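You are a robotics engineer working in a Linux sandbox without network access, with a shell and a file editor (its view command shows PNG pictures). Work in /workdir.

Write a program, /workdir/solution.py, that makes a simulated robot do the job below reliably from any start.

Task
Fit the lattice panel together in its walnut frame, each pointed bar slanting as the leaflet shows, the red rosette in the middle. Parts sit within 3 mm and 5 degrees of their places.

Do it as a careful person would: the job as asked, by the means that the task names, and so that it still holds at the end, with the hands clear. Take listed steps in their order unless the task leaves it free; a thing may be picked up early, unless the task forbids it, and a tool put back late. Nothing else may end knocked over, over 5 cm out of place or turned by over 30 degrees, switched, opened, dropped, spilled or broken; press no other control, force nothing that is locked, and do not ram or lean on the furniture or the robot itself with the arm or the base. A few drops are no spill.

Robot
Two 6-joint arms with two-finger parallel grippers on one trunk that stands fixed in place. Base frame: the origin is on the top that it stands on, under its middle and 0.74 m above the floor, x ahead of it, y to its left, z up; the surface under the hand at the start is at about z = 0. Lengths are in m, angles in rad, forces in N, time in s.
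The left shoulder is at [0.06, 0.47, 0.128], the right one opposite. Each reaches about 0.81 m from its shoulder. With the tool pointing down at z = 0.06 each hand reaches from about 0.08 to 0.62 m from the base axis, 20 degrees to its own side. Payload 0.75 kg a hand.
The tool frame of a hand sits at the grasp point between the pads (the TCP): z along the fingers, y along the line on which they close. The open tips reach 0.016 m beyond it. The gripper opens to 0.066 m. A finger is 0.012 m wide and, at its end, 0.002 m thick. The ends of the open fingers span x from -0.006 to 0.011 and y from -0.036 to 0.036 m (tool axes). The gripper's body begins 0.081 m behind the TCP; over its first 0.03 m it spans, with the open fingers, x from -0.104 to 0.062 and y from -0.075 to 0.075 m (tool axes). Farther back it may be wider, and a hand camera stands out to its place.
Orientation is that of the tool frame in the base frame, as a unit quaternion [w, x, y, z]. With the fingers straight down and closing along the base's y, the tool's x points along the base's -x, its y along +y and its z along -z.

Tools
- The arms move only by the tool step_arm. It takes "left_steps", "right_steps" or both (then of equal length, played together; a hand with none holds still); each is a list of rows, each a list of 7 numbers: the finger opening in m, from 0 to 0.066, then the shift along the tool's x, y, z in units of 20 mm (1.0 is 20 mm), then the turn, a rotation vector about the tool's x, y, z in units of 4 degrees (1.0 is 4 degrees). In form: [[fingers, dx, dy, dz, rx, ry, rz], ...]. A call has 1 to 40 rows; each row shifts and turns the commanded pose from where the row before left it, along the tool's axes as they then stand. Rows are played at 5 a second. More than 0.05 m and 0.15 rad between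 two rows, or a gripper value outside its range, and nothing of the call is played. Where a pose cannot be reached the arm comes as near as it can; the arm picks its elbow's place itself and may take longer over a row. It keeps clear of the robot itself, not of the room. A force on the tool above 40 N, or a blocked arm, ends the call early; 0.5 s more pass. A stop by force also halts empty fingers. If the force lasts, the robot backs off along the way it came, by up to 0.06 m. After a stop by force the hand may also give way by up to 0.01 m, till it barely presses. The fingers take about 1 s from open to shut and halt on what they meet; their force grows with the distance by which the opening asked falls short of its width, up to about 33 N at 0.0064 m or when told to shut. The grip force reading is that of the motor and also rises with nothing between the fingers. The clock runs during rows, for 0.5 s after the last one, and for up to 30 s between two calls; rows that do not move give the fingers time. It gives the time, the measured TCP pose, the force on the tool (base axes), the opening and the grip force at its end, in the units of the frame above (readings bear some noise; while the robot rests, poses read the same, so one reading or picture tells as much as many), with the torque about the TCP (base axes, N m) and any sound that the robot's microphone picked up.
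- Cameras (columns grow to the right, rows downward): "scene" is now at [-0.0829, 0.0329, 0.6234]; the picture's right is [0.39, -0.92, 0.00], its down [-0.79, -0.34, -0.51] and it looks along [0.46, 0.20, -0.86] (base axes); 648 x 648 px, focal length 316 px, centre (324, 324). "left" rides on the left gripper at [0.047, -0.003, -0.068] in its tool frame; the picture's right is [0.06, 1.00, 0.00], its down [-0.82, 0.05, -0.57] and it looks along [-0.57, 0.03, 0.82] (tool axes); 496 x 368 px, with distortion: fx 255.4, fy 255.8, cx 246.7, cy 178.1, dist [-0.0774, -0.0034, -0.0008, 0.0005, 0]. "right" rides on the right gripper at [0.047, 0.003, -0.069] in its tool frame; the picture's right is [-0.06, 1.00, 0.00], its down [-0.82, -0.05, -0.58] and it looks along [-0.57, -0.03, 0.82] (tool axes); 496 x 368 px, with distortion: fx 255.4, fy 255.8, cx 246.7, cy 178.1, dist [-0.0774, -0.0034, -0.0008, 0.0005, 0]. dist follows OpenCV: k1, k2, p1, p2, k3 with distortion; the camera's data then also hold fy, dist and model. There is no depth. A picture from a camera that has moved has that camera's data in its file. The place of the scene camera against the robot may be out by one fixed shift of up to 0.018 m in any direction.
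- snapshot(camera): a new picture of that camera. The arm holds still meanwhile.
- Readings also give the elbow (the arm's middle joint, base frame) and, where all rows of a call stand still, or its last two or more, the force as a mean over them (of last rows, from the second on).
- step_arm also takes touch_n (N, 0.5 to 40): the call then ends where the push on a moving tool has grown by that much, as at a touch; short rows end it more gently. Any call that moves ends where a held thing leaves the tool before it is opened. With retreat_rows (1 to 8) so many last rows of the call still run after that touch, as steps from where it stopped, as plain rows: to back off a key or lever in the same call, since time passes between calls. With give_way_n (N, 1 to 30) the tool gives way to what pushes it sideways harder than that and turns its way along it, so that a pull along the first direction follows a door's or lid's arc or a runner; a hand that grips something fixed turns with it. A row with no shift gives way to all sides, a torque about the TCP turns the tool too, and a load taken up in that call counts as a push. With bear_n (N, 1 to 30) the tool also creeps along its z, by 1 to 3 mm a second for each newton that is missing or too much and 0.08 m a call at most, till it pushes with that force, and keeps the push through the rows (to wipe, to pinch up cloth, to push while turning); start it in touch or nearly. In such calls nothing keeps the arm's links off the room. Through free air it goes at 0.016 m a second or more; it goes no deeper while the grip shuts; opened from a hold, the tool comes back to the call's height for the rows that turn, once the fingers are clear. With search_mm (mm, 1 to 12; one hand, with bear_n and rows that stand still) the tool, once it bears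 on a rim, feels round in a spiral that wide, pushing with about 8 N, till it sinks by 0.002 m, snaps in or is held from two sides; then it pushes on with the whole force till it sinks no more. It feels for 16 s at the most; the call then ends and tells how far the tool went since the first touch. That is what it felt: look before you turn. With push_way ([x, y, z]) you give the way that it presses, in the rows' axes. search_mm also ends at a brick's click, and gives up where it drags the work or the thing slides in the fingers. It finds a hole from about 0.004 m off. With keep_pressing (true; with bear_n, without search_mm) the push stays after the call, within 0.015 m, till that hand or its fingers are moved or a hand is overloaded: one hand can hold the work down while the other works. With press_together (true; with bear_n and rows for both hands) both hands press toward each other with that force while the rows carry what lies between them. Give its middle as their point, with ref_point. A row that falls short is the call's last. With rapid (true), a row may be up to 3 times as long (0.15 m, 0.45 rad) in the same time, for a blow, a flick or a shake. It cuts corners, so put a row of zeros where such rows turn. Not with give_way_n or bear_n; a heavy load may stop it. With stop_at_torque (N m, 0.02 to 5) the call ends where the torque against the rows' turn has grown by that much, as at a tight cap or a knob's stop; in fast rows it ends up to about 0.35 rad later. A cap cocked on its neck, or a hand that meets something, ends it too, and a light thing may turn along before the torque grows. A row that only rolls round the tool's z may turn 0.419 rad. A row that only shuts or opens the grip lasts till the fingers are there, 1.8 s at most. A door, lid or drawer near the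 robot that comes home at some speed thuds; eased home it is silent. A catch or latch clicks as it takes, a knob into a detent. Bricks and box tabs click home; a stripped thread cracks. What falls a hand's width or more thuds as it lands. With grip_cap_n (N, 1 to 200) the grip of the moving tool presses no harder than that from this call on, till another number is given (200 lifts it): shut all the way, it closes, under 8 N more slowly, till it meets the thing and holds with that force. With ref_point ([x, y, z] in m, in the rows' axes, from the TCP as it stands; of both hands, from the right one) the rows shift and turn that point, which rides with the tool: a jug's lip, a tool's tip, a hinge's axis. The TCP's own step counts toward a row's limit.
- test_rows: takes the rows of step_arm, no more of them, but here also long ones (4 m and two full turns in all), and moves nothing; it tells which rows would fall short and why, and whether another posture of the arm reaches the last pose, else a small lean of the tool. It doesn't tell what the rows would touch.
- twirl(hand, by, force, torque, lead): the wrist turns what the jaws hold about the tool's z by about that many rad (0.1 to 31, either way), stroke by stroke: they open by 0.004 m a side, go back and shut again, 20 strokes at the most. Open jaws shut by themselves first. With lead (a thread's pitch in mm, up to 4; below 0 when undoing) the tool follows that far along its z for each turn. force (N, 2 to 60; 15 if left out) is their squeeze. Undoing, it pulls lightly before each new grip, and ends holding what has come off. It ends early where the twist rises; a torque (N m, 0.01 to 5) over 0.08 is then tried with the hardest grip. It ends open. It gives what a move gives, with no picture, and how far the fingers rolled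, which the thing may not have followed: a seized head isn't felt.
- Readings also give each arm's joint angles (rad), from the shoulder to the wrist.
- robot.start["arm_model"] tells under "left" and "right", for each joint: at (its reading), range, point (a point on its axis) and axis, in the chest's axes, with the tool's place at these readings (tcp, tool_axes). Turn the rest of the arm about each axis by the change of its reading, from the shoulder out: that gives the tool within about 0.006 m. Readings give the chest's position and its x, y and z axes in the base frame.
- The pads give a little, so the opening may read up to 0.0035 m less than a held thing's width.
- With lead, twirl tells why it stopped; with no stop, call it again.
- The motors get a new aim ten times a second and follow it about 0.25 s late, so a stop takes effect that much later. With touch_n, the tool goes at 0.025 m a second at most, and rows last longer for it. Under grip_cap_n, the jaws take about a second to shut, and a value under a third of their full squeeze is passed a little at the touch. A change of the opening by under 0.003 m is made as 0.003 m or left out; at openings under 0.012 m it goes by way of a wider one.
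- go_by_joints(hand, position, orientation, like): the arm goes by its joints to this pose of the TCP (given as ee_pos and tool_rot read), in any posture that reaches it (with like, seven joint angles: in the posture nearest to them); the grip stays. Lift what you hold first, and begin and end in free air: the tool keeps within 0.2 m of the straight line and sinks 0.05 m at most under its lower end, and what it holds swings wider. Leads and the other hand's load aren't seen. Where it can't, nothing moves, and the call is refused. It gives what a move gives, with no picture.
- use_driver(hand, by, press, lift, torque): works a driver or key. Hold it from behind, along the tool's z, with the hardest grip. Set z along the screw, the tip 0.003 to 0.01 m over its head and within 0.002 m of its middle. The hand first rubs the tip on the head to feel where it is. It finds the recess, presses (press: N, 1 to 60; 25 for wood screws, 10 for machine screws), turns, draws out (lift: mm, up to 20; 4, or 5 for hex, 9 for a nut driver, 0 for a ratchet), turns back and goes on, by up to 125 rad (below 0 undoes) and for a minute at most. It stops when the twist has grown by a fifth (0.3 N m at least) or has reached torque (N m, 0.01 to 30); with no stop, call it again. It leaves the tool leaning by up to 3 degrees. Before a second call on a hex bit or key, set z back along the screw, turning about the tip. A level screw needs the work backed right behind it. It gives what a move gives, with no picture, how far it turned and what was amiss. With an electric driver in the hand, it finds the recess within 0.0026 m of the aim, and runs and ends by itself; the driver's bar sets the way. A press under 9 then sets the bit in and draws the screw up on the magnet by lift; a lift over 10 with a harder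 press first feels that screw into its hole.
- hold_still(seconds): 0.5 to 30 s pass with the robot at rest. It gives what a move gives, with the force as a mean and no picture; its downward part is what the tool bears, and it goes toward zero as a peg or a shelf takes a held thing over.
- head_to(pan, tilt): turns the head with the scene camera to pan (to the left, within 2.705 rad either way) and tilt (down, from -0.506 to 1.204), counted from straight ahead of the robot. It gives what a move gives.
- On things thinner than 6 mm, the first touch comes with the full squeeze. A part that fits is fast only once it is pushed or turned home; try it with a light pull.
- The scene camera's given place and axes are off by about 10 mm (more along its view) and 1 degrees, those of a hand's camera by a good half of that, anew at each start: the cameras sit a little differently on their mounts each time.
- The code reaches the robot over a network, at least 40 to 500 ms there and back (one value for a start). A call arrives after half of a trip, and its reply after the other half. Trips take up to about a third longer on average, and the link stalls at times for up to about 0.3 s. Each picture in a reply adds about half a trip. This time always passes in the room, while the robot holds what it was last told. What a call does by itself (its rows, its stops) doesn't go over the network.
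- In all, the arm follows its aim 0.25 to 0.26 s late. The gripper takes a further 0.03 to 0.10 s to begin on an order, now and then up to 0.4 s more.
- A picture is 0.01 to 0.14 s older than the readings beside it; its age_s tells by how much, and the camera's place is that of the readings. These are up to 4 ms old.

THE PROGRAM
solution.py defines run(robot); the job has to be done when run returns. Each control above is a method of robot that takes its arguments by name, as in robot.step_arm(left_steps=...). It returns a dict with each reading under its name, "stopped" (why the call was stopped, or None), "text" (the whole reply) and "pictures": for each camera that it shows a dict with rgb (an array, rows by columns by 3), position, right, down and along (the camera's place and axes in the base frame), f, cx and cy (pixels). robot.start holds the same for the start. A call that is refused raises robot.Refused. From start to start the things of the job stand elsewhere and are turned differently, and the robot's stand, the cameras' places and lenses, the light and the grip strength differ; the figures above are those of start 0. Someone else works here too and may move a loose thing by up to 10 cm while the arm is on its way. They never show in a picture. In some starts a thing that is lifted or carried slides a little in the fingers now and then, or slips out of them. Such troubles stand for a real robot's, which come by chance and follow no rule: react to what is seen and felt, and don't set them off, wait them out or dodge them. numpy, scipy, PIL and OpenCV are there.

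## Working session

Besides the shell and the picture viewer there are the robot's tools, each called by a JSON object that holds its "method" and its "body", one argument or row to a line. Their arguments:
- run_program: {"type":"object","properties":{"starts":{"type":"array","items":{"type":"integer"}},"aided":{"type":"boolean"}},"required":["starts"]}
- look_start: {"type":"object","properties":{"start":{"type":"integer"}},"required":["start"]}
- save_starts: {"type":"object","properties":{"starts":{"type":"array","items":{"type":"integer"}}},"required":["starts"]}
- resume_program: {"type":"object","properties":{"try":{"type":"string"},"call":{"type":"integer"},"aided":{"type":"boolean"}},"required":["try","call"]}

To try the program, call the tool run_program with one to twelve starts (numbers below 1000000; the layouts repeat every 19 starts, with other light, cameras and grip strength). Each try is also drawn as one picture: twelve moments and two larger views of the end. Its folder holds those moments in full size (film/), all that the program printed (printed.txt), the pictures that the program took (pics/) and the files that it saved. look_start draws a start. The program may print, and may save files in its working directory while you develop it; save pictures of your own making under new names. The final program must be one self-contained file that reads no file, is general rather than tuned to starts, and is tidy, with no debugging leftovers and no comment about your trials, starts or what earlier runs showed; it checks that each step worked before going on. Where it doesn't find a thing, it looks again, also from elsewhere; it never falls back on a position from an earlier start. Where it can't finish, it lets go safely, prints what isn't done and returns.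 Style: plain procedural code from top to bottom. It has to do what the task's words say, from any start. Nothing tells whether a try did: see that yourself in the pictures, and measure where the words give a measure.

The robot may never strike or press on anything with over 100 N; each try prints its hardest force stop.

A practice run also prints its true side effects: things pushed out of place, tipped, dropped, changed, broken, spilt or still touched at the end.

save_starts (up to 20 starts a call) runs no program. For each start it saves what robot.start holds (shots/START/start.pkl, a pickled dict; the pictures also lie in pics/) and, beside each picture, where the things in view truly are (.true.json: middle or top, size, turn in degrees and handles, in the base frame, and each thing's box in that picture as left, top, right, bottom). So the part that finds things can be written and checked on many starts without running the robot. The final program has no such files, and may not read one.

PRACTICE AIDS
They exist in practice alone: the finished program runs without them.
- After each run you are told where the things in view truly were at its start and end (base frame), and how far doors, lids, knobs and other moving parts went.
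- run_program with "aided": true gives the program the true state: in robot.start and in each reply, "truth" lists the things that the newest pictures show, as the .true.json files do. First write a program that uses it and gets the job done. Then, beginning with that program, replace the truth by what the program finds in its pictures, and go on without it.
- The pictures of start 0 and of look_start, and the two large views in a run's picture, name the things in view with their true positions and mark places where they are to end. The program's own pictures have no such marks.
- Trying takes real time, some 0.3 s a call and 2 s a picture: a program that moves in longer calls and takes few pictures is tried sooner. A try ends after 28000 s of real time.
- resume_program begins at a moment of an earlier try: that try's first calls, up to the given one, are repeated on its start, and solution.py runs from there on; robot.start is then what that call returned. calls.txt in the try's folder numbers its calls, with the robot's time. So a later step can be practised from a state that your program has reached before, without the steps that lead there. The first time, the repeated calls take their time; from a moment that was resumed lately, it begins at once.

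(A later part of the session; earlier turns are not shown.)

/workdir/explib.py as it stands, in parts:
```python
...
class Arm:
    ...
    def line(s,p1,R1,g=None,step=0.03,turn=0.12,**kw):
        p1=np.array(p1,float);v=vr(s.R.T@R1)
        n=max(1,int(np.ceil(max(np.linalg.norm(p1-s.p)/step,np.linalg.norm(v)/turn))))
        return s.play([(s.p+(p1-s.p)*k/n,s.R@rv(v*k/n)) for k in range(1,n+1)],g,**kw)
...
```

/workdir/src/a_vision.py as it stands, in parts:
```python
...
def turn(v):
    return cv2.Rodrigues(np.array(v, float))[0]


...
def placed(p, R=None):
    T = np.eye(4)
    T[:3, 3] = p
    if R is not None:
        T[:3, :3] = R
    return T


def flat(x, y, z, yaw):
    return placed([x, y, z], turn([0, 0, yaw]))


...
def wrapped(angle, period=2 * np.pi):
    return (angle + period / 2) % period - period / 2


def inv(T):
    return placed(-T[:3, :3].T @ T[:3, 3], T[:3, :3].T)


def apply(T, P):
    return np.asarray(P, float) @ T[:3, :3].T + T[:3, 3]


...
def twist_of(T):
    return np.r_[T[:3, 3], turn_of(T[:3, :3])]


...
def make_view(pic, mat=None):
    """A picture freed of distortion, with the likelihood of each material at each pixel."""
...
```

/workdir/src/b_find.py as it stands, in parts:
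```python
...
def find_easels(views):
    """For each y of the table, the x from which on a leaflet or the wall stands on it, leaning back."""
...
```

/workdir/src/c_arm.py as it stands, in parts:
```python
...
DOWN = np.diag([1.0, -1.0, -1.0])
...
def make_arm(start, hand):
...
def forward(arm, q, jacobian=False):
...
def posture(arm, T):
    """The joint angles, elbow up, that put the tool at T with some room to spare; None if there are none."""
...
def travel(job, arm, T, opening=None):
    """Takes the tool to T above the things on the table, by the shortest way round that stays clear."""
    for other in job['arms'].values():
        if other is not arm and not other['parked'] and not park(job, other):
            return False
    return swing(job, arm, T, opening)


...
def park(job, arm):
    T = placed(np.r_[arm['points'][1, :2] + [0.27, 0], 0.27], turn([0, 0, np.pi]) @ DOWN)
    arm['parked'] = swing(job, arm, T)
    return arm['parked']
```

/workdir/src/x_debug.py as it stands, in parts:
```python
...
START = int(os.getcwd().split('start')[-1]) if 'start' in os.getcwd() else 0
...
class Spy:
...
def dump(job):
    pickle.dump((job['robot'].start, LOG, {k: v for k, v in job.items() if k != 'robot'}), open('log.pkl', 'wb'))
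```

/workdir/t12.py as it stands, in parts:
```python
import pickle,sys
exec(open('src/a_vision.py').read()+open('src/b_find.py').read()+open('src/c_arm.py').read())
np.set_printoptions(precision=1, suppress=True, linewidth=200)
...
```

View /workdir/v/probe.png

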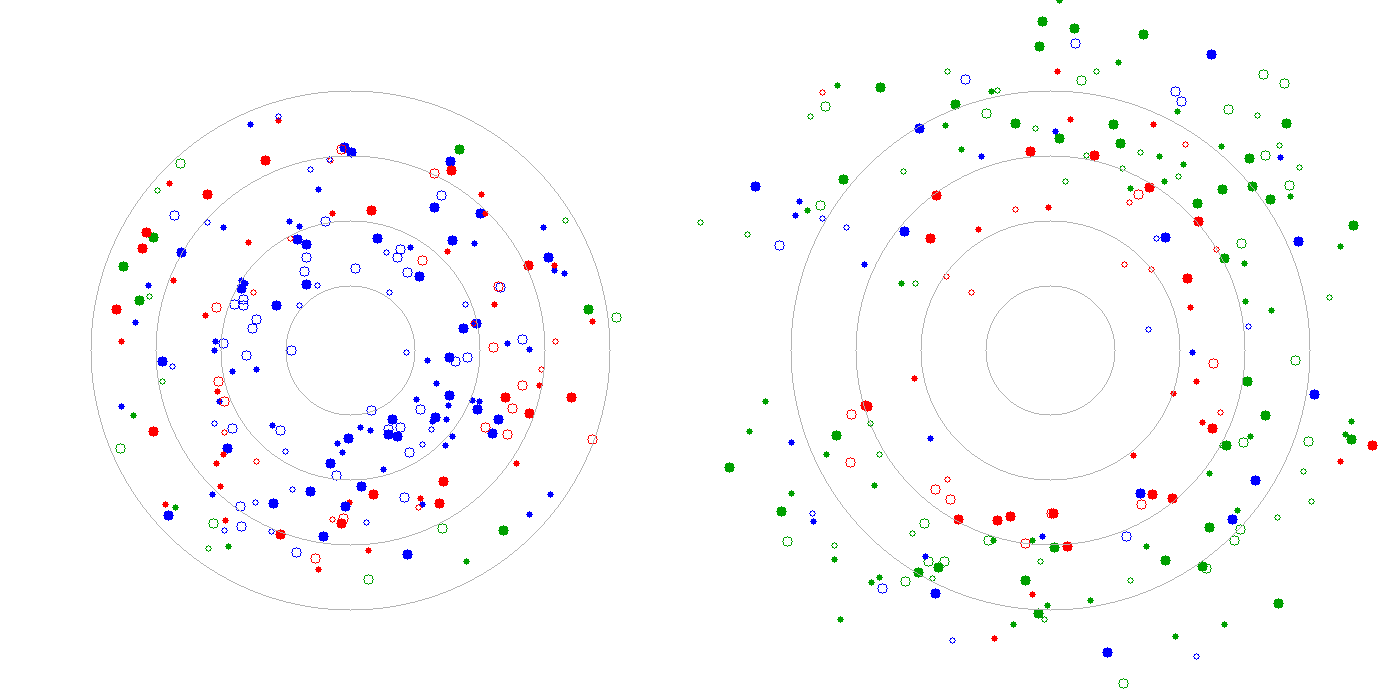

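```bash
cd /workdir; cat > t14.py <<'E'
import pickle,sys,re,collections
exec(open('src/a_vision.py').read()+open('src/b_find.py').read()+open('src/c_arm.py').read())
np.set_printoptions(precision=3, suppress=True, linewidth=200)
im=np.full((1000,1800,3),255,np.uint8)
for k,s in enumerate((3,16)):
    arm,out=pickle.load(open(f'runs/010_start{s}/probe.pkl','rb'))
    c=np.zeros(2) if s==3 else arm['points'][1,:2]
    sc=3800 if s==3 else 2600
    o=np.array([100+900*k+(0 if k==0 else 700),900])
    def px(p): return (int(o[0]-(p[1]-c[1])*sc+ (250 if k==0 else 0)*1),int(o[1]-(p[0]-c[0])*sc-50))
    for T,q,t in out:
        m=re.search(r'short: row ([\d, ]+)\(',t)
        rows=[int(x) for x in m.group(1).replace(',',' ').split()] if m else []
        col=(0,0,255) if 4 in rows else (0,160,0) if not rows else (255,0,0)
        cv2.circle(im,px(T[:2,3]),6 if T[2,3]<0.05 else 3,col,-1 if abs(T[2,2])>0.99 else 1)
        cv2.line(im,px(T[:2,3]),px(T[:2,3]+T[:2,0]*0.008),col,1)
        if s==3 and 4 in rows:
            print(T[:3,3], 'r %.3f'%np.hypot(*T[:2,3]),'xdir',T[:2,0],'z',T[2,2].round(2),rows,re.search(r'short by [^;]*',t).group(0)) if np.hypot(*T[:2,3])>0.155 else None
    for r in (0.05,0.1,0.15,0.2): cv2.circle(im,px(c),int(r*sc),(180,180,180),1)
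cv2.imwrite('v/probe.png',im)
E
python3 t14.py
```

```text
[ 0.021 -0.154  0.02 ] r 0.155 xdir [0.994 0.105] z -1.0 [3, 4] short by 0.056 m and 0.524 rad
[ 0.165 -0.031  0.02 ] r 0.168 xdir [-0.407  0.864] z -0.96 [4] short by 0.035 m and 0.332 rad
[ 0.12  -0.122  0.08 ] r 0.170 xdir [-0.606 -0.795] z -1.0 [4] short by 0.023 m and 0.0 rad
[ 0.061 -0.169  0.02 ] r 0.180 xdir [-0.466 -0.834] z -0.96 [3, 4] short by 0.005 m and 0.017 rad
[ 0.179 -0.049  0.08 ] r 0.185 xdir [-0.939  0.176] z -0.96 [4] short by 0.036 m and 0.227 rad
[0.161 0.019 0.08 ] r 0.162 xdir [ 0.681 -0.732] z -1.0 [4] short by 0.017 m and 0.105 rad
[ 0.073 -0.15   0.08 ] r 0.167 xdir [ 0.55  -0.835] z -1.0 [3, 4] short by 0.014 m and 0.105 rad
[ 0.076 -0.165  0.08 ] r 0.181 xdir [ 0.187 -0.982] z -1.0 [3, 4] short by 0.013 m and 0.052 rad
[ 0.038 -0.186  0.08 ] r 0.190 xdir [-0.734  0.679] z -1.0 [3, 4] short by 0.041 m and 0.314 rad
[ 0.159 -0.019  0.02 ] r 0.160 xdir [0.516 0.857] z -1.0 [4] short by 0.007 m and 0.087 rad
[ 0.134 -0.091  0.02 ] r 0.162 xdir [0.973 0.23 ] z -1.0 [4] short by 0.015 m and 0.192 rad
[0.151 0.085 0.02 ] r 0.174 xdir [-0.749 -0.663] z -1.0 [4] short by 0.048 m and 0.017 rad
[ 0.126 -0.124  0.08 ] r 0.176 xdir [ 0.738 -0.674] z -1.0 [4] short by 0.016 m and 0.157 rad
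[0.168 0.057 0.02 ] r 0.177 xdir [0.708 0.707] z -1.0 [4] short by 0.021 m and 0.209 rad
[ 0.057 -0.166  0.08 ] r 0.176 xdir [0.229 0.973] z -1.0 [3, 4] short by 0.025 m and 0.471 rad
[ 0.123 -0.096  0.02 ] r 0.156 xdir [0.466 0.834] z -0.96 [4] short by 0.006 m and 0.105 rad
[ 0.076 -0.173  0.02 ] r 0.189 xdir [-0.319 -0.948] z -1.0 [3, 4] short by 0.012 m and 0.017 rad
[ 0.037 -0.161  0.02 ] r 0.165 xdir [0.756 0.655] z -1.0 [3, 4] short by 0.044 m and 0.559 rad
[0.162 0.089 0.08 ] r 0.185 xdir [ 0.982 -0.19 ] z -1.0 [4] short by 0.035 m and 0.244 rad
[ 0.027 -0.173  0.08 ] r 0.175 xdir [0.186 0.983] z -1.0 [3, 4] short by 0.05 m and 0.785 rad
[ 0.035 -0.165  0.02 ] r 0.168 xdir [0.224 0.975] z -1.0 [3, 4] short by 0.045 m and 0.681 rad
[0.139 0.086 0.02 ] r 0.164 xdir [0.987 0.158] z -1.0 [4] short by 0.062 m and 0.454 rad
[ 0.127 -0.131  0.02 ] r 0.182 xdir [ 0.808 -0.59 ] z -1.0 [4] short by 0.013 m and 0.14 rad
[ 0.005 -0.187  0.08 ] r 0.187 xdir [-0.696  0.718] z -1.0 [2, 3, 4] short by 0.006 m and 0.035 rad
[ 0.055 -0.182  0.08 ] r 0.190 xdir [ 0.993 -0.122] z -1.0 [3, 4] short by 0.028 m and 0.297 rad
[-0.009 -0.155  0.08 ] r 0.155 xdir [-0.877 -0.38 ] z -0.96 [2, 3, 4] short by 0.033 m and 0.07 rad
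[0.168 0.028 0.02 ] r 0.171 xdir [ 0.47  -0.832] z -0.96 [4] short by 0.051 m and 0.209 rad
[-0.016 -0.162  0.08 ] r 0.163 xdir [ 0.21  -0.978] z -1.0 [2, 3, 4] short by 0.015 m and 0.052 rad
[ 0.052 -0.17   0.02 ] r 0.178 xdir [-0.61   0.735] z -0.96 [4] short by 0.041 m and 0.401 rad
[ 0.096 -0.124  0.02 ] r 0.156 xdir [-0.706 -0.643] z -0.96 [3, 4] short by 0.028 m and 0.052 rad
[ 0.088 -0.133  0.02 ] r 0.160 xdir [-0.261  0.919] z -0.96 [3, 4] short by 0.019 m and 0.209 rad
[-0.    -0.164  0.02 ] r 0.164 xdir [-0.962  0.272] z -1.0 [2, 3, 4] short by 0.007 m and 0.035 rad
[0.155 0.02  0.08 ] r 0.156 xdir [-0.738  0.675] z -1.0 [4] short by 0.025 m and 0.157 rad
[ 0.132 -0.13   0.08 ] r 0.185 xdir [0.883 0.469] z -1.0 [4] short by 0.008 m and 0.14 rad
[ 0.018 -0.168  0.08 ] r 0.168 xdir [0.265 0.964] z -1.0 [3, 4] short by 0.057 m and 0.838 rad
[ 0.117 -0.149  0.08 ] r 0.189 xdir [ 0.987 -0.16 ] z -1.0 [4] short by 0.018 m and 0.244 rad
[0.165 0.043 0.08 ] r 0.170 xdir [-0.991  0.137] z -1.0 [4] short by 0.019 m and 0.07 rad
[ 0.144 -0.065  0.02 ] r 0.158 xdir [-0.087  0.996] z -1.0 [4] short by 0.01 m and 0.122 rad
[ 0.052 -0.167  0.08 ] r 0.175 xdir [ 0.746 -0.597] z -0.96 [3, 4] short by 0.05 m and 0.401 rad
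[ 0.112 -0.151  0.08 ] r 0.188 xdir [-0.501  0.866] z -1.0 [4] short by 0.022 m and 0.297 rad
[0.174 0.051 0.02 ] r 0.181 xdir [0.689 0.724] z -1.0 [4] short by 0.01 m and 0.105 rad
[ 0.152 -0.032  0.08 ] r 0.155 xdir [-0.925 -0.379] z -1.0 [4] short by 0.013 m and 0.035 rad
[ 0.012 -0.181  0.08 ] r 0.182 xdir [ 0.952 -0.076] z -0.96 [3, 4] short by 0.019 m and 0.175 rad
[-0.004 -0.158  0.02 ] r 0.158 xdir [0.733 0.612] z -0.96 [3, 4] short by 0.046 m and 0.489 rad
```

View /workdir/v/probe.png

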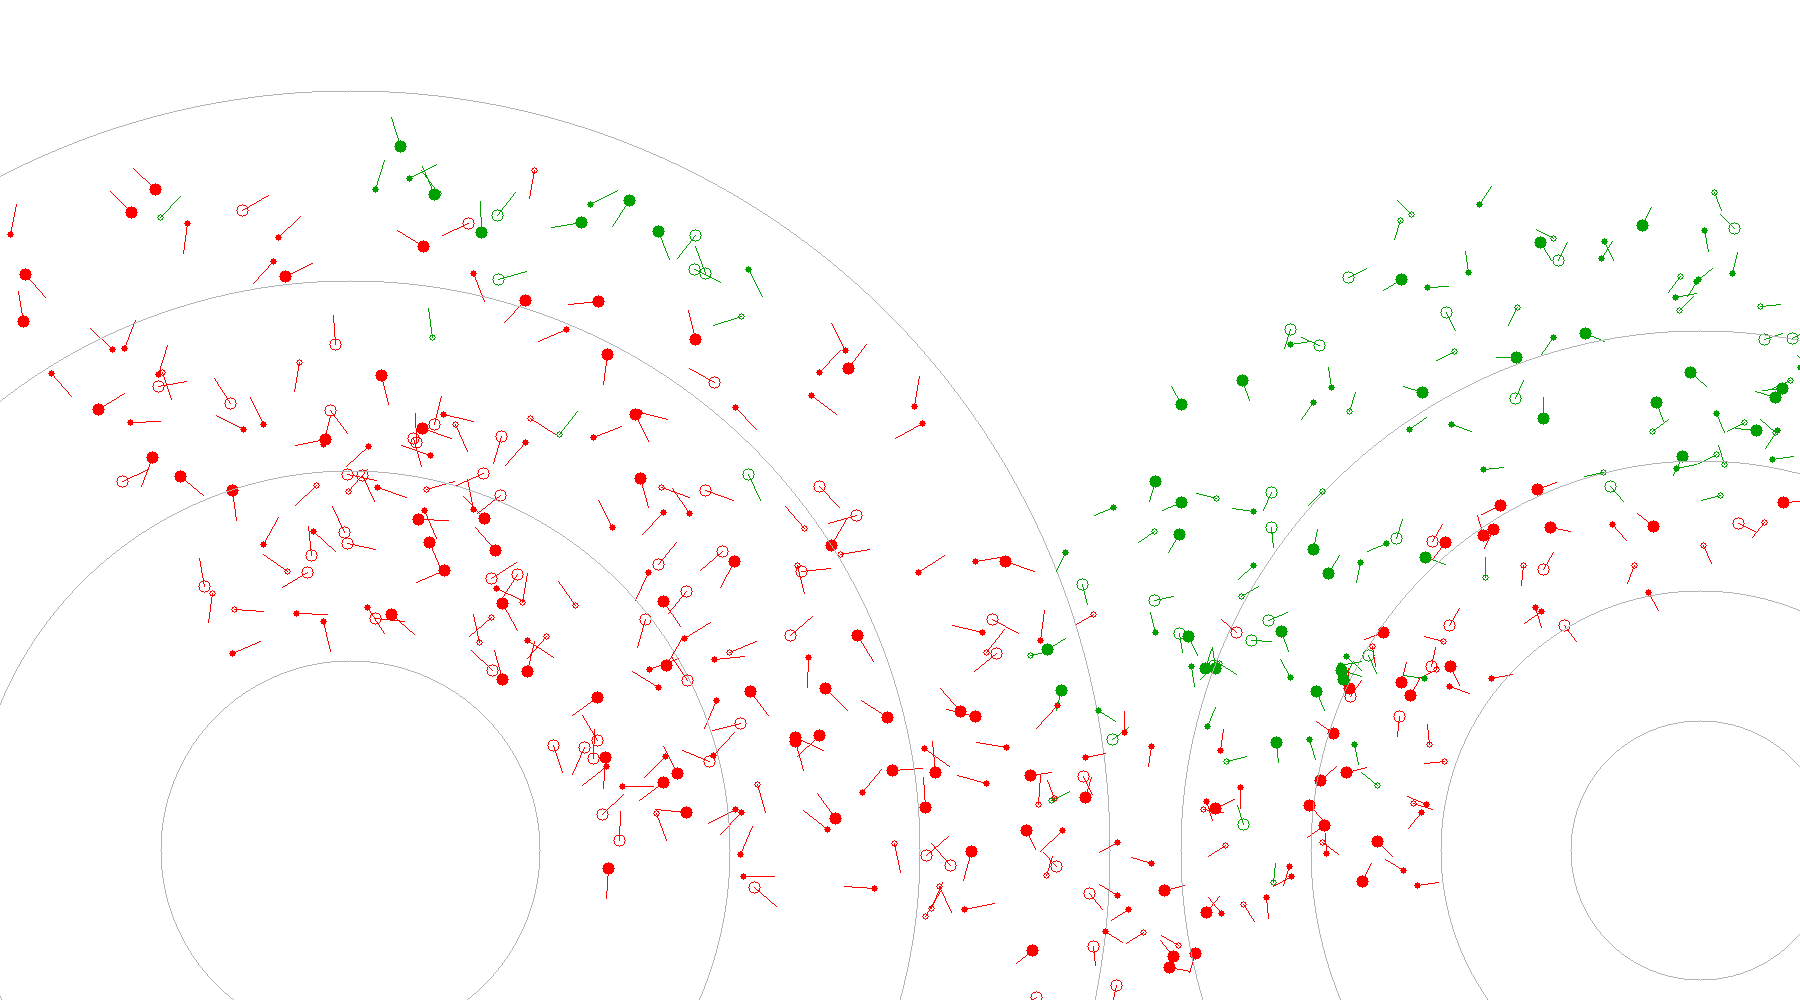

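```bash
cd /workdir; cat > e7.py <<'E'
import re


def run(robot):
    robot = Spy(robot)
    job = dict(robot=robot, arms={hand: dict(make_arm(robot.start, hand), sightings=[]) for hand in ('left', 'right')})
    job['easels'] = find_easels([make_view(robot.start['pictures']['scene'])])
    arm = job['arms']['right']
    park(job, job['arms']['left'])
    travel(job, arm, flat(0.25, -0.2, 0.09, np.pi + 0.9) @ placed([0, 0, 0], DOWN), 0.03)
    out, lines = [], []
    cases = {3: [(z, yaw, 0) for z in (0.02, 0.08, 0.2) for yaw in (0, 90, 180, 270)],
             16: [(0.02, yaw, p) for yaw, ps in ((0, (20, 35, 50, 80)), (180, (-20, -35, -50, -80))) for p in ps] + [(0.02, 315, 30), (0.02, 135, -30), (0.02, 270, 30), (0.02, 90, -30)]}[START]
    for z, yaw, pitch in cases:
        line = []
        for y in (0.08, 0.04, 0, -0.04, -0.08, -0.12, -0.16, -0.2, -0.24, -0.28):
            at = lambda x: flat(x, y, z, np.radians(yaw)) @ placed([0, 0, 0], turn([0, np.radians(pitch), 0]) @ DOWN)
            xs = 0.23 - 0.007 * np.arange(37)
            q = posture(arm, at(xs[0]))
            if q is None:
                line.append('  - ')
                continue
            poses = [forward(arm, arm['read'] + (q - arm['read']) * t) for t in (0.25, 0.5, 0.75)] + [at(x) for x in xs]
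            aim, rows = arm['aim'], []
            for nxt in poses:
                step = twist_of(inv(aim) @ nxt)
                rows.append([float(v) for v in (0.03, *step[:3] / 0.02, *step[3:] / np.radians(4))])
                aim = nxt
            t = robot.test_rows(right_steps=rows)['text']
            m = re.search(r'short: row (\d+)', t)
            k = int(m.group(1)) - 4 if m else None
            line.append('free' if k is None else ' <0 ' if k < 0 else '%3.0f%s' % (xs[k] * 1e3, ' ' if 'body' in t else '*'))
            out.append((z, yaw, pitch, y, t))
        lines.append('z %.2f yaw %3d pitch %3d: ' % (z, yaw, pitch) + ' '.join(line))
    open('out.txt', 'w').write('\n'.join(lines) + '\n')
    pickle.dump((arm, out), open('probe.pkl', 'wb'))
E
cat src/a_vision.py src/b_find.py src/c_arm.py src/d_survey.py src/x_debug.py e7.py > solution.py
```

```text
(no output)
```

{"method": "run_program", "body": {
  "starts": [3,16],
  "aided": true
}}

```text
start 3: the program ran to its end; ended at 29 s after 110 calls; force stops 0; side effects: none; picture: runs/011_start3/film.png
truly, at the start (base frame, m): walnut lattice frame middle [0.347, -0.002, 0.011], turned -94.0 degrees; notched maple strip middle [0.359, 0.209, 0.009], turned 0.0 degrees; notched maple strip middle [0.355, 0.245, 0.009], turned 7.0 degrees; notched maple strip middle [0.138, 0.027, 0.009], turned -79.0 degrees; notched maple strip middle [0.35, 0.163, 0.009], turned -13.0 degrees; pointed oak bar middle [0.26, -0.198, 0.009], turned -47.0 degrees; pointed oak bar middle [0.052, -0.233, 0.009], turned -47.0 degrees; pointed oak bar middle [0.461, -0.362, 0.009], turned -174.0 degrees; pointed oak bar middle [0.354, -0.303, 0.009], turned -127.0 degrees; pointed oak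 bar middle [0.257, -0.294, 0.009], turned -119.0 degrees; pointed oak bar middle [0.349, -0.205, 0.009], turned 64.0 degrees; pointed oak bar middle [0.444, -0.247, 0.009], turned 123.0 degrees; pointed oak bar middle [0.21, -0.413, 0.009], turned 30.0 degrees; red rosette middle [0.341, 0.403, 0.013], turned -39.0 degrees; red caul middle [0.305, -0.465, 0.015], turned -90.0 degrees; checkered strip middle [0.305, -0.522, 0.009], turned -90.0 degrees
truly, at the end (base frame, m): walnut lattice frame middle [0.347, -0.002, 0.011], turned -94.0 degrees; notched maple strip middle [0.359, 0.209, 0.009], turned 0.0 degrees; notched maple strip middle [0.355, 0.245, 0.009], turned 7.0 degrees; notched maple strip middle [0.138, 0.027, 0.009], turned -79.0 degrees; notched maple strip middle [0.35, 0.163, 0.009], turned -13.0 degrees; pointed oak bar middle [0.26, -0.198, 0.009], turned -47.0 degrees; pointed oak bar middle [0.052, -0.233, 0.009], turned -47.0 degrees; pointed oak bar middle [0.461, -0.362, 0.009], turned -174.0 degrees; pointed oak bar middle [0.354, -0.303, 0.009], turned -127.0 degrees; pointed oak bar middle [0.257, -0.294, 0.009], turned -119.0 degrees; pointed oak bar middle [0.349, -0.205, 0.009], turned 64.0 degrees; pointed oak bar middle [0.444, -0.247, 0.009], turned 123.0 degrees; pointed oak bar middle [0.21, -0.413, 0.009], turned 30.0 degrees; red rosette middle [0.341, 0.403, 0.013], turned -39.0 degrees; red caul middle [0.305, -0.465, 0.015], turned -90.0 degrees; checkered strip middle [0.305, -0.522, 0.009], turned -90.0 degrees

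start 16: the program ran to its end; ended at 21 s after 106 calls; force stops 0; side effects: none; picture: runs/011_start16/film.png
truly, at the start (base frame, m): walnut lattice frame middle [0.365, 0.039, 0.011], turned 170.0 degrees; notched maple strip middle [0.302, 0.202, 0.009], turned 8.0 degrees; notched maple strip middle [0.458, 0.288, 0.009], turned 16.0 degrees; notched maple strip middle [0.368, 0.399, 0.009], turned -3.0 degrees; notched maple strip middle [0.337, 0.344, 0.009], turned -3.0 degrees; pointed oak bar middle [0.139, -0.258, 0.009], turned 43.0 degrees; pointed oak bar middle [0.424, -0.317, 0.009], turned -121.0 degrees; pointed oak bar middle [0.186, 0.028, 0.009], turned -108.0 degrees; pointed oak bar middle [0.297, -0.214, 0.009], turned 6.0 degrees; pointed oak bar middle [0.247, -0.165, 0.009], turned 177.0 degrees; pointed oak bar middle [0.359, -0.156, 0.009], turned -140.0 degrees; pointed oak bar middle [0.127, -0.024, 0.009], turned 55.0 degrees; pointed oak bar middle [0.317, -0.281, 0.009], turned 34.0 degrees; red rosette middle [0.167, 0.333, 0.013], turned 64.0 degrees; leaflet middle [0.607, 0.026, 0.133], turned -90.0 degrees; red caul middle [0.305, -0.415, 0.015], turned -90.0 degrees
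truly, at the end (base frame, m): walnut lattice frame middle [0.365, 0.039, 0.011], turned 170.0 degrees; notched maple strip middle [0.302, 0.202, 0.009], turned 8.0 degrees; notched maple strip middle [0.458, 0.288, 0.009], turned 16.0 degrees; notched maple strip middle [0.368, 0.399, 0.009], turned -3.0 degrees; notched maple strip middle [0.337, 0.344, 0.009], turned -3.0 degrees; pointed oak bar middle [0.139, -0.258, 0.009], turned 43.0 degrees; pointed oak bar middle [0.424, -0.317, 0.009], turned -121.0 degrees; pointed oak bar middle [0.186, 0.028, 0.009], turned -108.0 degrees; pointed oak bar middle [0.297, -0.214, 0.009], turned 6.0 degrees; pointed oak bar middle [0.247, -0.165, 0.009], turned 177.0 degrees; pointed oak bar middle [0.359, -0.156, 0.009], turned -140.0 degrees; pointed oak bar middle [0.127, -0.024, 0.009], turned 55.0 degrees; pointed oak bar middle [0.317, -0.281, 0.009], turned 34.0 degrees; red rosette middle [0.167, 0.333, 0.013], turned 64.0 degrees; red caul middle [0.305, -0.415, 0.015], turned -90.0 degrees; checkered strip middle [0.305, -0.472, 0.009], turned -90.0 degrees
```

```bash
cd /workdir; echo "                          80   40    0  -40  -80 -120 -160 -200 -240 -280"; cat runs/011_start3/out.txt runs/011_start16/out.txt; python3 -c "
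import pickle
a,o=pickle.load(open('runs/011_start3/probe.pkl','rb'))
for x in o[2:8]: print(x)"
```

```text
                          80   40    0  -40  -80 -120 -160 -200 -240 -280
z 0.02 yaw   0 pitch   0: 181  174  160  153  146  132  125  118  104   97 
z 0.02 yaw  90 pitch   0: 181  174  160  153  146  132  125  118  104   97 
z 0.02 yaw 180 pitch   0: 181  174  160  153  146  132  125  118  104   97 
z 0.02 yaw 270 pitch   0: 181  174  160  153  146  132  125  118  104   97 
z 0.08 yaw   0 pitch   0:   -  174  160  153  146  132  125  118  104   97 
z 0.08 yaw  90 pitch   0:   -  174  160  153  146  132  125  118  104   97 
z 0.08 yaw 180 pitch   0:   -  174  160  153  146  132  125  118  104   97 
z 0.08 yaw 270 pitch   0:   -  174  160  153  146  132  125  118  104   97 
z 0.20 yaw   0 pitch   0:   -    -  167  153  146  139  125  118  111   97 
z 0.20 yaw  90 pitch   0:   -    -  167  153  146  139  125  118  111   97 
z 0.20 yaw 180 pitch   0:   -    -  167  153  146  139  125  118  111   97 
z 0.20 yaw 270 pitch   0:   -    -  167  153  146  139  125  118  111   97 
z 0.02 yaw   0 pitch  20:   -  104   97   90   76   69   62   48   41   34 
z 0.02 yaw   0 pitch  35:   -   55   48   48   27   20    6   -1   -8  -15 
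z 0.02 yaw   0 pitch  50:   -    -   48   48   20  -15  free free free free
z 0.02 yaw   0 pitch  80:   -    -    -    -    6  free free free free -15*
z 0.02 yaw 180 pitch -20:   -  104   97   83   76   69   55   48   41   34 
z 0.02 yaw 180 pitch -35:   -   55   55   55   27   20   13   -1   -8  -15 
z 0.02 yaw 180 pitch -50:   -    -   55   55   20  -15  free free free free
z 0.02 yaw 180 pitch -80:   -    -    -    -   13  free free free free free
z 0.02 yaw 315 pitch  30:  97   83   76   69   55   48   41   27   20   83 
z 0.02 yaw 135 pitch -30:  97   83   76   69   55   48   41   27   20   83 
z 0.02 yaw 270 pitch  30: 160  146  139  132  118  111  104   90   83   97 
z 0.02 yaw  90 pitch -30: 160  146  139  132  125  111  104   97  160  181 
(0.02, 0, 0, 0, "right hand would fall short: row 14, 15, 16, 17, 18, 19, 20, 21, 22, 23, 24, 25, 26, 27, 28, 29, 30, 31, 32, 33, 34, 35, 36, 37, 38, 39, 40 (row 14: the arm would meet the robot's body; short by 0.009 m and 0.0 rad; no clear posture reaches the last pose from here)")
(0.02, 0, 0, -0.04, "right hand would fall short: row 15, 16, 17, 18, 19, 20, 21, 22, 23, 24, 25, 26, 27, 28, 29, 30, 31, 32, 33, 34, 35, 36, 37, 38, 39, 40 (row 15: the arm would meet the robot's body; short by 0.006 m and 0.0 rad; no clear posture reaches the last pose from here)")
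(0.02, 0, 0, -0.08, "right hand would fall short: row 16, 17, 18, 19, 20, 21, 22, 23, 24, 25, 26, 27, 28, 29, 30, 31, 32, 33, 34, 35, 36, 37, 38, 39, 40 (row 16: the arm would meet the robot's body; short by 0.005 m and 0.0 rad; no clear posture reaches the last pose from here)")
(0.02, 0, 0, -0.12, "right hand would fall short: row 18, 19, 20, 21, 22, 23, 24, 25, 26, 27, 28, 29, 30, 31, 32, 33, 34, 35, 36, 37, 38, 39, 40 (row 18: the arm would meet the robot's body; short by 0.009 m and 0.0 rad; no clear posture reaches the last pose from here)")
(0.02, 0, 0, -0.16, "right hand would fall short: row 19, 20, 21, 22, 23, 24, 25, 26, 27, 28, 29, 30, 31, 32, 33, 34, 35, 36, 37, 38, 39, 40 (row 19: the arm would meet the robot's body; short by 0.006 m and 0.0 rad; no clear posture reaches the last pose from here)")
(0.02, 0, 0, -0.2, "right hand would fall short: row 20, 21, 22, 23, 24, 25, 26, 27, 28, 29, 30, 31, 32, 33, 34, 35, 36, 37, 38, 39, 40 (row 20: the arm would meet the robot's body; short by 0.004 m and 0.0 rad; no clear posture reaches the last pose from here)")
```

```bash
cd /workdir; cat > t15.py <<'E'
import pickle,sys,re,json,glob
exec(open('src/a_vision.py').read()+open('src/b_find.py').read()+open('src/c_arm.py').read())
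np.set_printoptions(precision=3, suppress=True, linewidth=200)
def things(s):
    out={}
    for f in glob.glob(f'shots/{s}/pics/*.true.json')+glob.glob(f'shots/{s}/*.true.json'):
        d=json.load(open(f)); d=d if isinstance(d,list) else d.get('things',d)
        for t in d:
            c=t.get('centre') or t.get('middle')
            out[(t['name'],tuple(c))]=t
    return list(out.values())
def ok(sh,T):
    for z in (T[2,3],0.075):
        w=apply(T,[0,0,-0.2])+[0,0,z-T[2,3]]-sh
        if np.linalg.norm(w)>0.59 or np.hypot(*w[:2])<0.17 or abs(np.arctan2(w[1],w[0]))>1.325: return False
    return np.hypot(*(T[:2,3]-sh[:2]))>0.16
def need(P,along):
    res=[]
    for sh in (np.array([0.06,0.47,0.128]),np.array([0.06,-0.47,0.128])):
        best=None
        for roll in (0,5,10,15,20,25):
            ps=[p for p in range(-40,41,5) for f in (0,np.pi) for r in (roll,-roll) if ok(sh,P@flat(0,0,0,f)@placed([along,0,0.011],turn([np.radians(r),0,0])@turn([0,np.radians(p),0])@DOWN))]
            if ps:
                b=(roll,min(abs(p) for p in ps))
                if best is None or b[1]<=25: best=b
                if b[1]<=25: break
        res.append(best)
    return res
if __name__=='__main__':
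  for s in range(19):
    ts=things(s); line=[]
    for t in ts:
        if not any(k in t['name'] for k in ('maple','oak bar','rosette','lattice frame')): continue
        c=t['centre']; P=flat(*c[:2],0.009,np.radians(t['yaw']))
        if 'frame' in t['name']:
            F=flat(*c[:2],0.015,wrapped(np.radians(t['yaw']),np.pi/2)); fr=c
            S=np.array([[1,1,-1],[-1,0,-1],[-1,1,1]])
            cells=[need(F@flat(0.064*(1-r),0.064*(1-k),0,-S[r,k]*np.pi/4),0) for r in range(3) for k in range(3) if S[r,k]]
            bad=[n for n in cells if (0,0) not in n]
            if bad: line.append(('cells',bad))
        else:
            n=need(P,0.07 if 'maple' in t['name'] else 0)
            if (0,0) not in n: line.append((t['name'].split()[-1],c[:2],t['yaw'],n))
    print(s,len([t for t in ts if any(k in t['name'] for k in ('maple','oak bar','rosette'))]),fr[:2],*line,sep='  ')
E
python3 t15.py
```

```text
0  13  [0.337, 0.203]  ('bar', [0.151, 0.085], -89.0, [(0, 10), (10, 20)])  ('bar', [0.452, -0.001], -28.0, [(0, 15), (10, 10)])  ('rosette', [0.223, 0.516], -49.0, [(0, 5), None])
1  13  [0.305, 0.176]  ('bar', [0.513, 0.012], -19.0, [(0, 25), (20, 20)])
2  13  [0.353, -0.079]  ('cells', [[(0, 10), (5, 0)]])  ('bar', [0.128, -0.045], -166.0, [(0, 20), (0, 15)])  ('bar', [0.042, -0.26], 54.0, [None, (15, 20)])
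3  13  [0.347, -0.002]  ('cells', [[(0, 10), (0, 15)]])  ('strip', [0.138, 0.027], -79.0, [(10, 0), (0, 15)])  ('bar', [0.052, -0.233], -47.0, [None, (0, 25)])  ('bar', [0.21, -0.413], 30.0, [None, (0, 5)])
4  13  [0.362, 0.126]  ('bar', [0.141, 0.078], -38.0, [(0, 10), (0, 20)])  ('bar', [0.134, -0.074], 89.0, [(15, 15), (5, 15)])  ('rosette', [0.216, 0.486], -171.0, [None, None])
5  13  [0.207, 0.037]  ('cells', [[(0, 20), (0, 20)], [(10, 15), (0, 15)]])  ('bar', [0.451, 0.007], 61.0, [(5, 20), (0, 15)])
6  13  [0.366, 0.077]  ('cells', [[(5, 0), (0, 10)]])  ('bar', [0.109, -0.142], -66.0, [None, (0, 20)])  ('bar', [0.151, 0.001], 47.0, [(0, 10), (0, 20)])
7  13  [0.358, 0.07]  ('cells', [[(5, 5), (0, 10)]])  ('bar', [0.151, -0.043], -163.0, [(0, 15), (0, 10)])
8  13  [0.346, 0.061]  ('cells', [[(5, 0), (0, 5)]])  ('bar', [0.121, -0.165], 170.0, [None, (0, 5)])
9  13  [0.208, -0.06]  ('cells', [[(0, 15), (0, 20)], [(10, 15), (0, 10)], [(25, 0), (0, 5)]])  ('bar', [0.11, -0.242], -8.0, [None, (0, 5)])  ('bar', [0.218, -0.439], -175.0, [None, (0, 5)])
10  13  [0.374, 0.041]  ('cells', [[(15, 0), (0, 10)]])  ('bar', [0.122, -0.113], 59.0, [(10, 25), (5, 15)])  ('bar', [0.159, 0.067], 128.0, [(0, 5), (0, 15)])
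11  13  [0.33, 0.15]  ('bar', [0.077, -0.109], -128.0, [(15, 40), (15, 20)])  ('bar', [0.136, 0.141], -39.0, [(0, 5), (0, 25)])  ('bar', [0.499, -0.019], 93.0, [(10, 25), (0, 25)])
12  13  [0.33, 0.15]  ('bar', [0.141, 0.082], -127.0, [(0, 10), (15, 10)])  ('bar', [0.06, -0.077], -152.0, [(15, 40), (20, 25)])  ('bar', [0.433, -0.009], -43.0, [(0, 15), (10, 0)])
13  13  [0.341, 0.041]  ('bar', [0.101, 0.043], 2.0, [(0, 20), (5, 25)])
14  13  [0.343, 0.061]  ('cells', [[(0, 20), (0, 10)]])  ('bar', [0.135, -0.111], 156.0, [(15, 15), (0, 5)])  ('bar', [0.165, -0.007], 56.0, [(0, 10), (0, 10)])
15  13  [0.359, 0.156]  ('bar', [0.102, 0.006], 146.0, [(10, 25), (0, 25)])  ('bar', [0.086, -0.133], 163.0, [(25, 30), (0, 20)])  ('rosette', [0.217, 0.463], -85.0, [None, None])
16  13  [0.365, 0.039]  ('cells', [[(0, 5), (10, 15)]])  ('bar', [0.127, -0.024], 55.0, [(0, 25), (5, 25)])
17  13  [0.345, 0.04]  ('bar', [0.198, -0.452], -24.0, [None, None])
18  13  [0.346, 0.007]  ('cells', [[(0, 5), (5, 5)]])  ('bar', [0.103, -0.11], 59.0, [(20, 25), (10, 15)])  ('bar', [0.14, -0.332], -137.0, [None, None])  ('bar', [0.123, 0.039], 18.0, [(0, 15), (0, 25)])
```

```bash
cd /workdir; cat > e7.py <<'E'
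import re


def run(robot):
    robot = Spy(robot)
    job = dict(robot=robot, arms={hand: dict(make_arm(robot.start, hand), sightings=[]) for hand in ('left', 'right')})
    job['easels'] = find_easels([make_view(robot.start['pictures']['scene'])])
    arm = job['arms']['left' if START % 2 else 'right']
    side = -1 if START % 2 else 1
    park(job, arm)
    sh = arm['points'][1, :2]
    out, lines = [], []
    cases = [(z, yaw, p, r) for z in (0.02, 0.07) for yaw, p, r in ((0, 0, 0), (90, 0, 0), (170, 0, 0), (0, 10, 0), (0, 20, 0), (0, 30, 0), (170, -10, 0), (170, -20, 0), (170, -30, 0), (90, 0, 10), (90, 0, 20), (90, 0, -20), (45, 20, 0), (135, -20, 0), (90, 20, 0), (90, -20, 0), (0, -15, 0), (170, 15, 0))]
    for z, yaw, pitch, roll in cases:
        line = []
        for b in (-30, 0, 30, 55):
            b = np.radians(b) * side
            at = lambda r: flat(*(sh + r * np.array([np.cos(b), np.sin(b)])), z, b + np.radians(yaw)) @ placed([0, 0, 0], turn([np.radians(roll), 0, 0]) @ turn([0, np.radians(pitch), 0]) @ DOWN)
            xs = 0.24 - 0.005 * np.arange(37)
            q = posture(arm, at(xs[0]))
            if q is None:
                line.append('  - ')
                continue
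            poses = [forward(arm, arm['read'] + (q - arm['read']) * t) for t in (0.25, 0.5, 0.75)] + [at(x) for x in xs]
            aim, rows = arm['aim'], []
            for nxt in poses:
                step = twist_of(inv(aim) @ nxt)
                rows.append([float(v) for v in (0.03, *step[:3] / 0.02, *step[3:] / np.radians(4))])
                aim = nxt
            t = robot.test_rows(**{arm['hand'] + '_steps': rows})['text']
            m = re.search(r'short: row (\d+)', t)
            k = int(m.group(1)) - 4 if m else None
            line.append('free' if k is None else ' <0 ' if k < 0 else '%3.0f%s' % (xs[k] * 1e3, ' ' if 'body' in t else '*'))
            out.append((z, yaw, pitch, b, t))
        lines.append('z %.2f yaw %3d pitch %3d roll %3d: ' % (z, yaw, pitch, roll) + ' '.join(line))
    for b0 in (1.3,):
        for r in (0.2, 0.3, 0.4, 0.55):
            at = lambda b: flat(*(sh + r * np.array([np.cos(b * side), np.sin(b * side)])), 0.05, b * side + 2) @ placed([0, 0, 0], DOWN)
            bs = 1.2 + 0.005 * np.arange(37)
            q = posture(arm, at(bs[0]))
            poses = [forward(arm, arm['read'] + (q - arm['read']) * t) for t in (0.25, 0.5, 0.75)] + [at(x) for x in bs]
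            aim, rows = arm['aim'], []
            for nxt in poses:
                step = twist_of(inv(aim) @ nxt)
                rows.append([float(v) for v in (0.03, *step[:3] / 0.02, *step[3:] / np.radians(4))])
                aim = nxt
            t = robot.test_rows(**{arm['hand'] + '_steps': rows})['text']
            m = re.search(r'short: row (\d+)', t)
            lines.append('r %.2f first bad bearing %s' % (r, bs[int(m.group(1)) - 4] if m else None))
    open('out.txt', 'w').write('\n'.join(lines) + '\n')
    pickle.dump((arm, out), open('probe.pkl', 'wb'))
E
cat src/a_vision.py src/b_find.py src/c_arm.py src/d_survey.py src/x_debug.py e7.py > solution.py
```

```text
(no output)
```

{"method": "run_program", "body": {
  "starts": [17,18],
  "aided": true
}}

```text
start 17: the program ran to its end; ended at 55 s after 109 calls; force stops 0; side effects: none; picture: runs/012_start17/film.png
truly, at the start (base frame, m): walnut lattice frame middle [0.345, 0.04, 0.011], turned 89.0 degrees; notched maple strip middle [0.337, 0.361, 0.009], turned 66.0 degrees; notched maple strip middle [0.317, 0.203, 0.009], turned 6.0 degrees; notched maple strip middle [0.168, -0.077, 0.009], turned 99.0 degrees; notched maple strip middle [0.33, 0.245, 0.009], turned 0.0 degrees; pointed oak bar middle [0.327, -0.388, 0.009], turned 166.0 degrees; pointed oak bar middle [0.299, -0.193, 0.009], turned -44.0 degrees; pointed oak bar middle [0.412, -0.318, 0.009], turned 35.0 degrees; pointed oak bar middle [0.198, -0.452, 0.009], turned -24.0 degrees; pointed oak bar middle [0.25, -0.299, 0.009], turned -125.0 degrees; pointed oak bar middle [0.417, -0.163, 0.009], turned -125.0 degrees; pointed oak bar middle [0.336, -0.264, 0.009], turned 1.0 degrees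; pointed oak bar middle [0.202, -0.361, 0.009], turned -171.0 degrees; red rosette middle [0.104, 0.304, 0.013], turned 99.0 degrees; red caul middle [0.305, -0.515, 0.015], turned -90.0 degrees; checkered strip middle [0.305, -0.572, 0.009], turned -90.0 degrees
truly, at the end (base frame, m): walnut lattice frame middle [0.345, 0.04, 0.011], turned 89.0 degrees; notched maple strip middle [0.337, 0.361, 0.009], turned 66.0 degrees; notched maple strip middle [0.317, 0.203, 0.009], turned 6.0 degrees; notched maple strip middle [0.168, -0.077, 0.009], turned 99.0 degrees; notched maple strip middle [0.33, 0.245, 0.009], turned 0.0 degrees; pointed oak bar middle [0.327, -0.388, 0.009], turned 166.0 degrees; pointed oak bar middle [0.299, -0.193, 0.009], turned -44.0 degrees; pointed oak bar middle [0.412, -0.318, 0.009], turned 35.0 degrees; pointed oak bar middle [0.198, -0.452, 0.009], turned -24.0 degrees; pointed oak bar middle [0.25, -0.299, 0.009], turned -125.0 degrees; pointed oak bar middle [0.417, -0.163, 0.009], turned -125.0 degrees; pointed oak bar middle [0.336, -0.264, 0.009], turned 1.0 degrees; pointed oak bar middle [0.202, -0.361, 0.009], turned -171.0 degrees; red rosette middle [0.104, 0.304, 0.013], turned 99.0 degrees; red caul middle [0.305, -0.515, 0.015], turned -90.0 degrees; checkered strip middle [0.305, -0.572, 0.009], turned -90.0 degrees

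start 18: the program ran to its end; ended at 12 s after 109 calls; force stops 0; side effects: none; picture: runs/012_start18/film.png
truly, at the start (base frame, m): walnut lattice frame middle [0.346, 0.007, 0.011], turned -92.0 degrees; notched maple strip middle [0.165, 0.187, 0.009], turned 114.0 degrees; notched maple strip middle [0.362, 0.249, 0.009], turned -8.0 degrees; notched maple strip middle [0.372, 0.2, 0.009], turned 0.0 degrees; notched maple strip middle [0.439, 0.314, 0.009], turned -13.0 degrees; pointed oak bar middle [0.103, -0.11, 0.009], turned 59.0 degrees; pointed oak bar middle [0.317, -0.209, 0.009], turned -1.0 degrees; pointed oak bar middle [0.14, -0.332, 0.009], turned -137.0 degrees; pointed oak bar middle [0.279, -0.326, 0.009], turned -146.0 degrees; pointed oak bar middle [0.297, -0.127, 0.009], turned -4.0 degrees; pointed oak bar middle [0.414, -0.18, 0.009], turned 28.0 degrees; pointed oak bar middle [0.123, 0.039, 0.009], turned 18.0 degrees; pointed oak bar middle [0.219, -0.206, 0.009], turned 127.0 degrees; red rosette middle [0.396, 0.421, 0.013], turned 77.0 degrees; leaflet middle [0.615, -0.022, 0.133], turned -89.0 degrees; red caul middle [0.305, -0.465, 0.015], turned -90.0 degrees
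truly, at the end (base frame, m): walnut lattice frame middle [0.346, 0.007, 0.011], turned -92.0 degrees; notched maple strip middle [0.165, 0.187, 0.009], turned 114.0 degrees; notched maple strip middle [0.362, 0.249, 0.009], turned -8.0 degrees; notched maple strip middle [0.372, 0.2, 0.009], turned 0.0 degrees; notched maple strip middle [0.439, 0.314, 0.009], turned -13.0 degrees; pointed oak bar middle [0.103, -0.11, 0.009], turned 59.0 degrees; pointed oak bar middle [0.317, -0.209, 0.009], turned -1.0 degrees; pointed oak bar middle [0.14, -0.332, 0.009], turned -137.0 degrees; pointed oak bar middle [0.279, -0.326, 0.009], turned -146.0 degrees; pointed oak bar middle [0.297, -0.127, 0.009], turned -4.0 degrees; pointed oak bar middle [0.414, -0.18, 0.009], turned 28.0 degrees; pointed oak bar middle [0.123, 0.039, 0.009], turned 18.0 degrees; pointed oak bar middle [0.219, -0.206, 0.009], turned 127.0 degrees; red rosette middle [0.396, 0.421, 0.013], turned 77.0 degrees; red caul middle [0.305, -0.465, 0.015], turned -90.0 degrees; checkered strip middle [0.305, -0.522, 0.009], turned -90.0 degrees
```

```bash
cd /workdir; paste runs/012_start17/out.txt <(cut -c35- runs/012_start18/out.txt); tail -4 runs/012_start18/out.txt
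```

```text
z 0.02 yaw   0 pitch   0 roll   0:   -    -    -    - 	   -    -    -    - 
z 0.02 yaw  90 pitch   0 roll   0: 170  160  170  170 	 175  165  170  165 
z 0.02 yaw 170 pitch   0 roll   0: 130  135  135  125 	 140  140  130  135 
z 0.02 yaw   0 pitch  10 roll   0:   -    -    -    - 	   -    -    -    - 
z 0.02 yaw   0 pitch  20 roll   0:   -    -    -    - 	   -    -    -    - 
z 0.02 yaw   0 pitch  30 roll   0:   -    -    -    - 	   -    -    -    - 
z 0.02 yaw 170 pitch -10 roll   0: 120  125  125  115 	 130  130  120  125 
z 0.02 yaw 170 pitch -20 roll   0: 115  115  120  105 	 120  120  115  120 
z 0.02 yaw 170 pitch -30 roll   0: 115  115  120  105 	 120  120  115  120 
z 0.02 yaw  90 pitch   0 roll  10: 160  150  160  160 	 165  155  160  155 
z 0.02 yaw  90 pitch   0 roll  20: 150  145  150  150 	 155  145  150  150 
z 0.02 yaw  90 pitch   0 roll -20: 215  205  210  210 	 215  205  210  210 
z 0.02 yaw  45 pitch  20 roll   0: 150  150  140  150 	 145  145  145  130 
z 0.02 yaw 135 pitch -20 roll   0: 145  150  150  140 	 155  150  145  150 
z 0.02 yaw  90 pitch  20 roll   0: 175  175  170  170 	 175  170  170  165 
z 0.02 yaw  90 pitch -20 roll   0: 170  170  175  165 	 180  180  170  165 
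z 0.02 yaw   0 pitch -15 roll   0:   -    -    -    - 	   -    -    -    - 
z 0.02 yaw 170 pitch  15 roll   0: 190  180  185  185 	 190  180  185  180 
z 0.07 yaw   0 pitch   0 roll   0:   -    -    -    - 	   -    -    -    - 
z 0.07 yaw  90 pitch   0 roll   0: 155  150  155  155 	 160  150  155  150 
z 0.07 yaw 170 pitch   0 roll   0: 120  120  120  110 	 125  125  120  125 
z 0.07 yaw   0 pitch  10 roll   0:   -    -    -    - 	   -    -    -    - 
z 0.07 yaw   0 pitch  20 roll   0:   -    -    -    - 	   -    -    -    - 
z 0.07 yaw   0 pitch  30 roll   0:   -    -    -    - 	   -    -    -    - 
z 0.07 yaw 170 pitch -10 roll   0: 120  115  120  110 	 125  120  115  120 
z 0.07 yaw 170 pitch -20 roll   0: 120  120  125  115 	 130  125  120  125 
z 0.07 yaw 170 pitch -30 roll   0: 125  125  130  115 	 130  125  125  125 
z 0.07 yaw  90 pitch   0 roll  10: 150  145  150  150 	 155  145  150  145 
z 0.07 yaw  90 pitch   0 roll  20: 150  140  150  145 	 150  140  150  145 
z 0.07 yaw  90 pitch   0 roll -20: 175  170  175  170 	 180  170  170  170 
z 0.07 yaw  45 pitch  20 roll   0: 140  140  135  145 	 145  140  140  130 
z 0.07 yaw 135 pitch -20 roll   0: 140  140  145  135 	 150  140  140  145 
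z 0.07 yaw  90 pitch  20 roll   0: 160  155  155  155 	 160  150  155  165 
z 0.07 yaw  90 pitch -20 roll   0: 155  150  155  165 	 160  155  155  155 
z 0.07 yaw   0 pitch -15 roll   0:   -    -    -    - 	   -    -    -    - 
z 0.07 yaw 170 pitch  15 roll   0: 125  125  130  120 	 135  130  125  130 
r 0.20 first bad bearing 1.365	999999999
r 0.30 first bad bearing 1.355	999999999
r 0.40 first bad bearing 1.355	
r 0.55 first bad bearing 1.3499999999999999	
r 0.20 first bad bearing 1.3599999999999999
r 0.30 first bad bearing 1.3499999999999999
r 0.40 first bad bearing 1.355
r 0.55 first bad bearing 1.2
```

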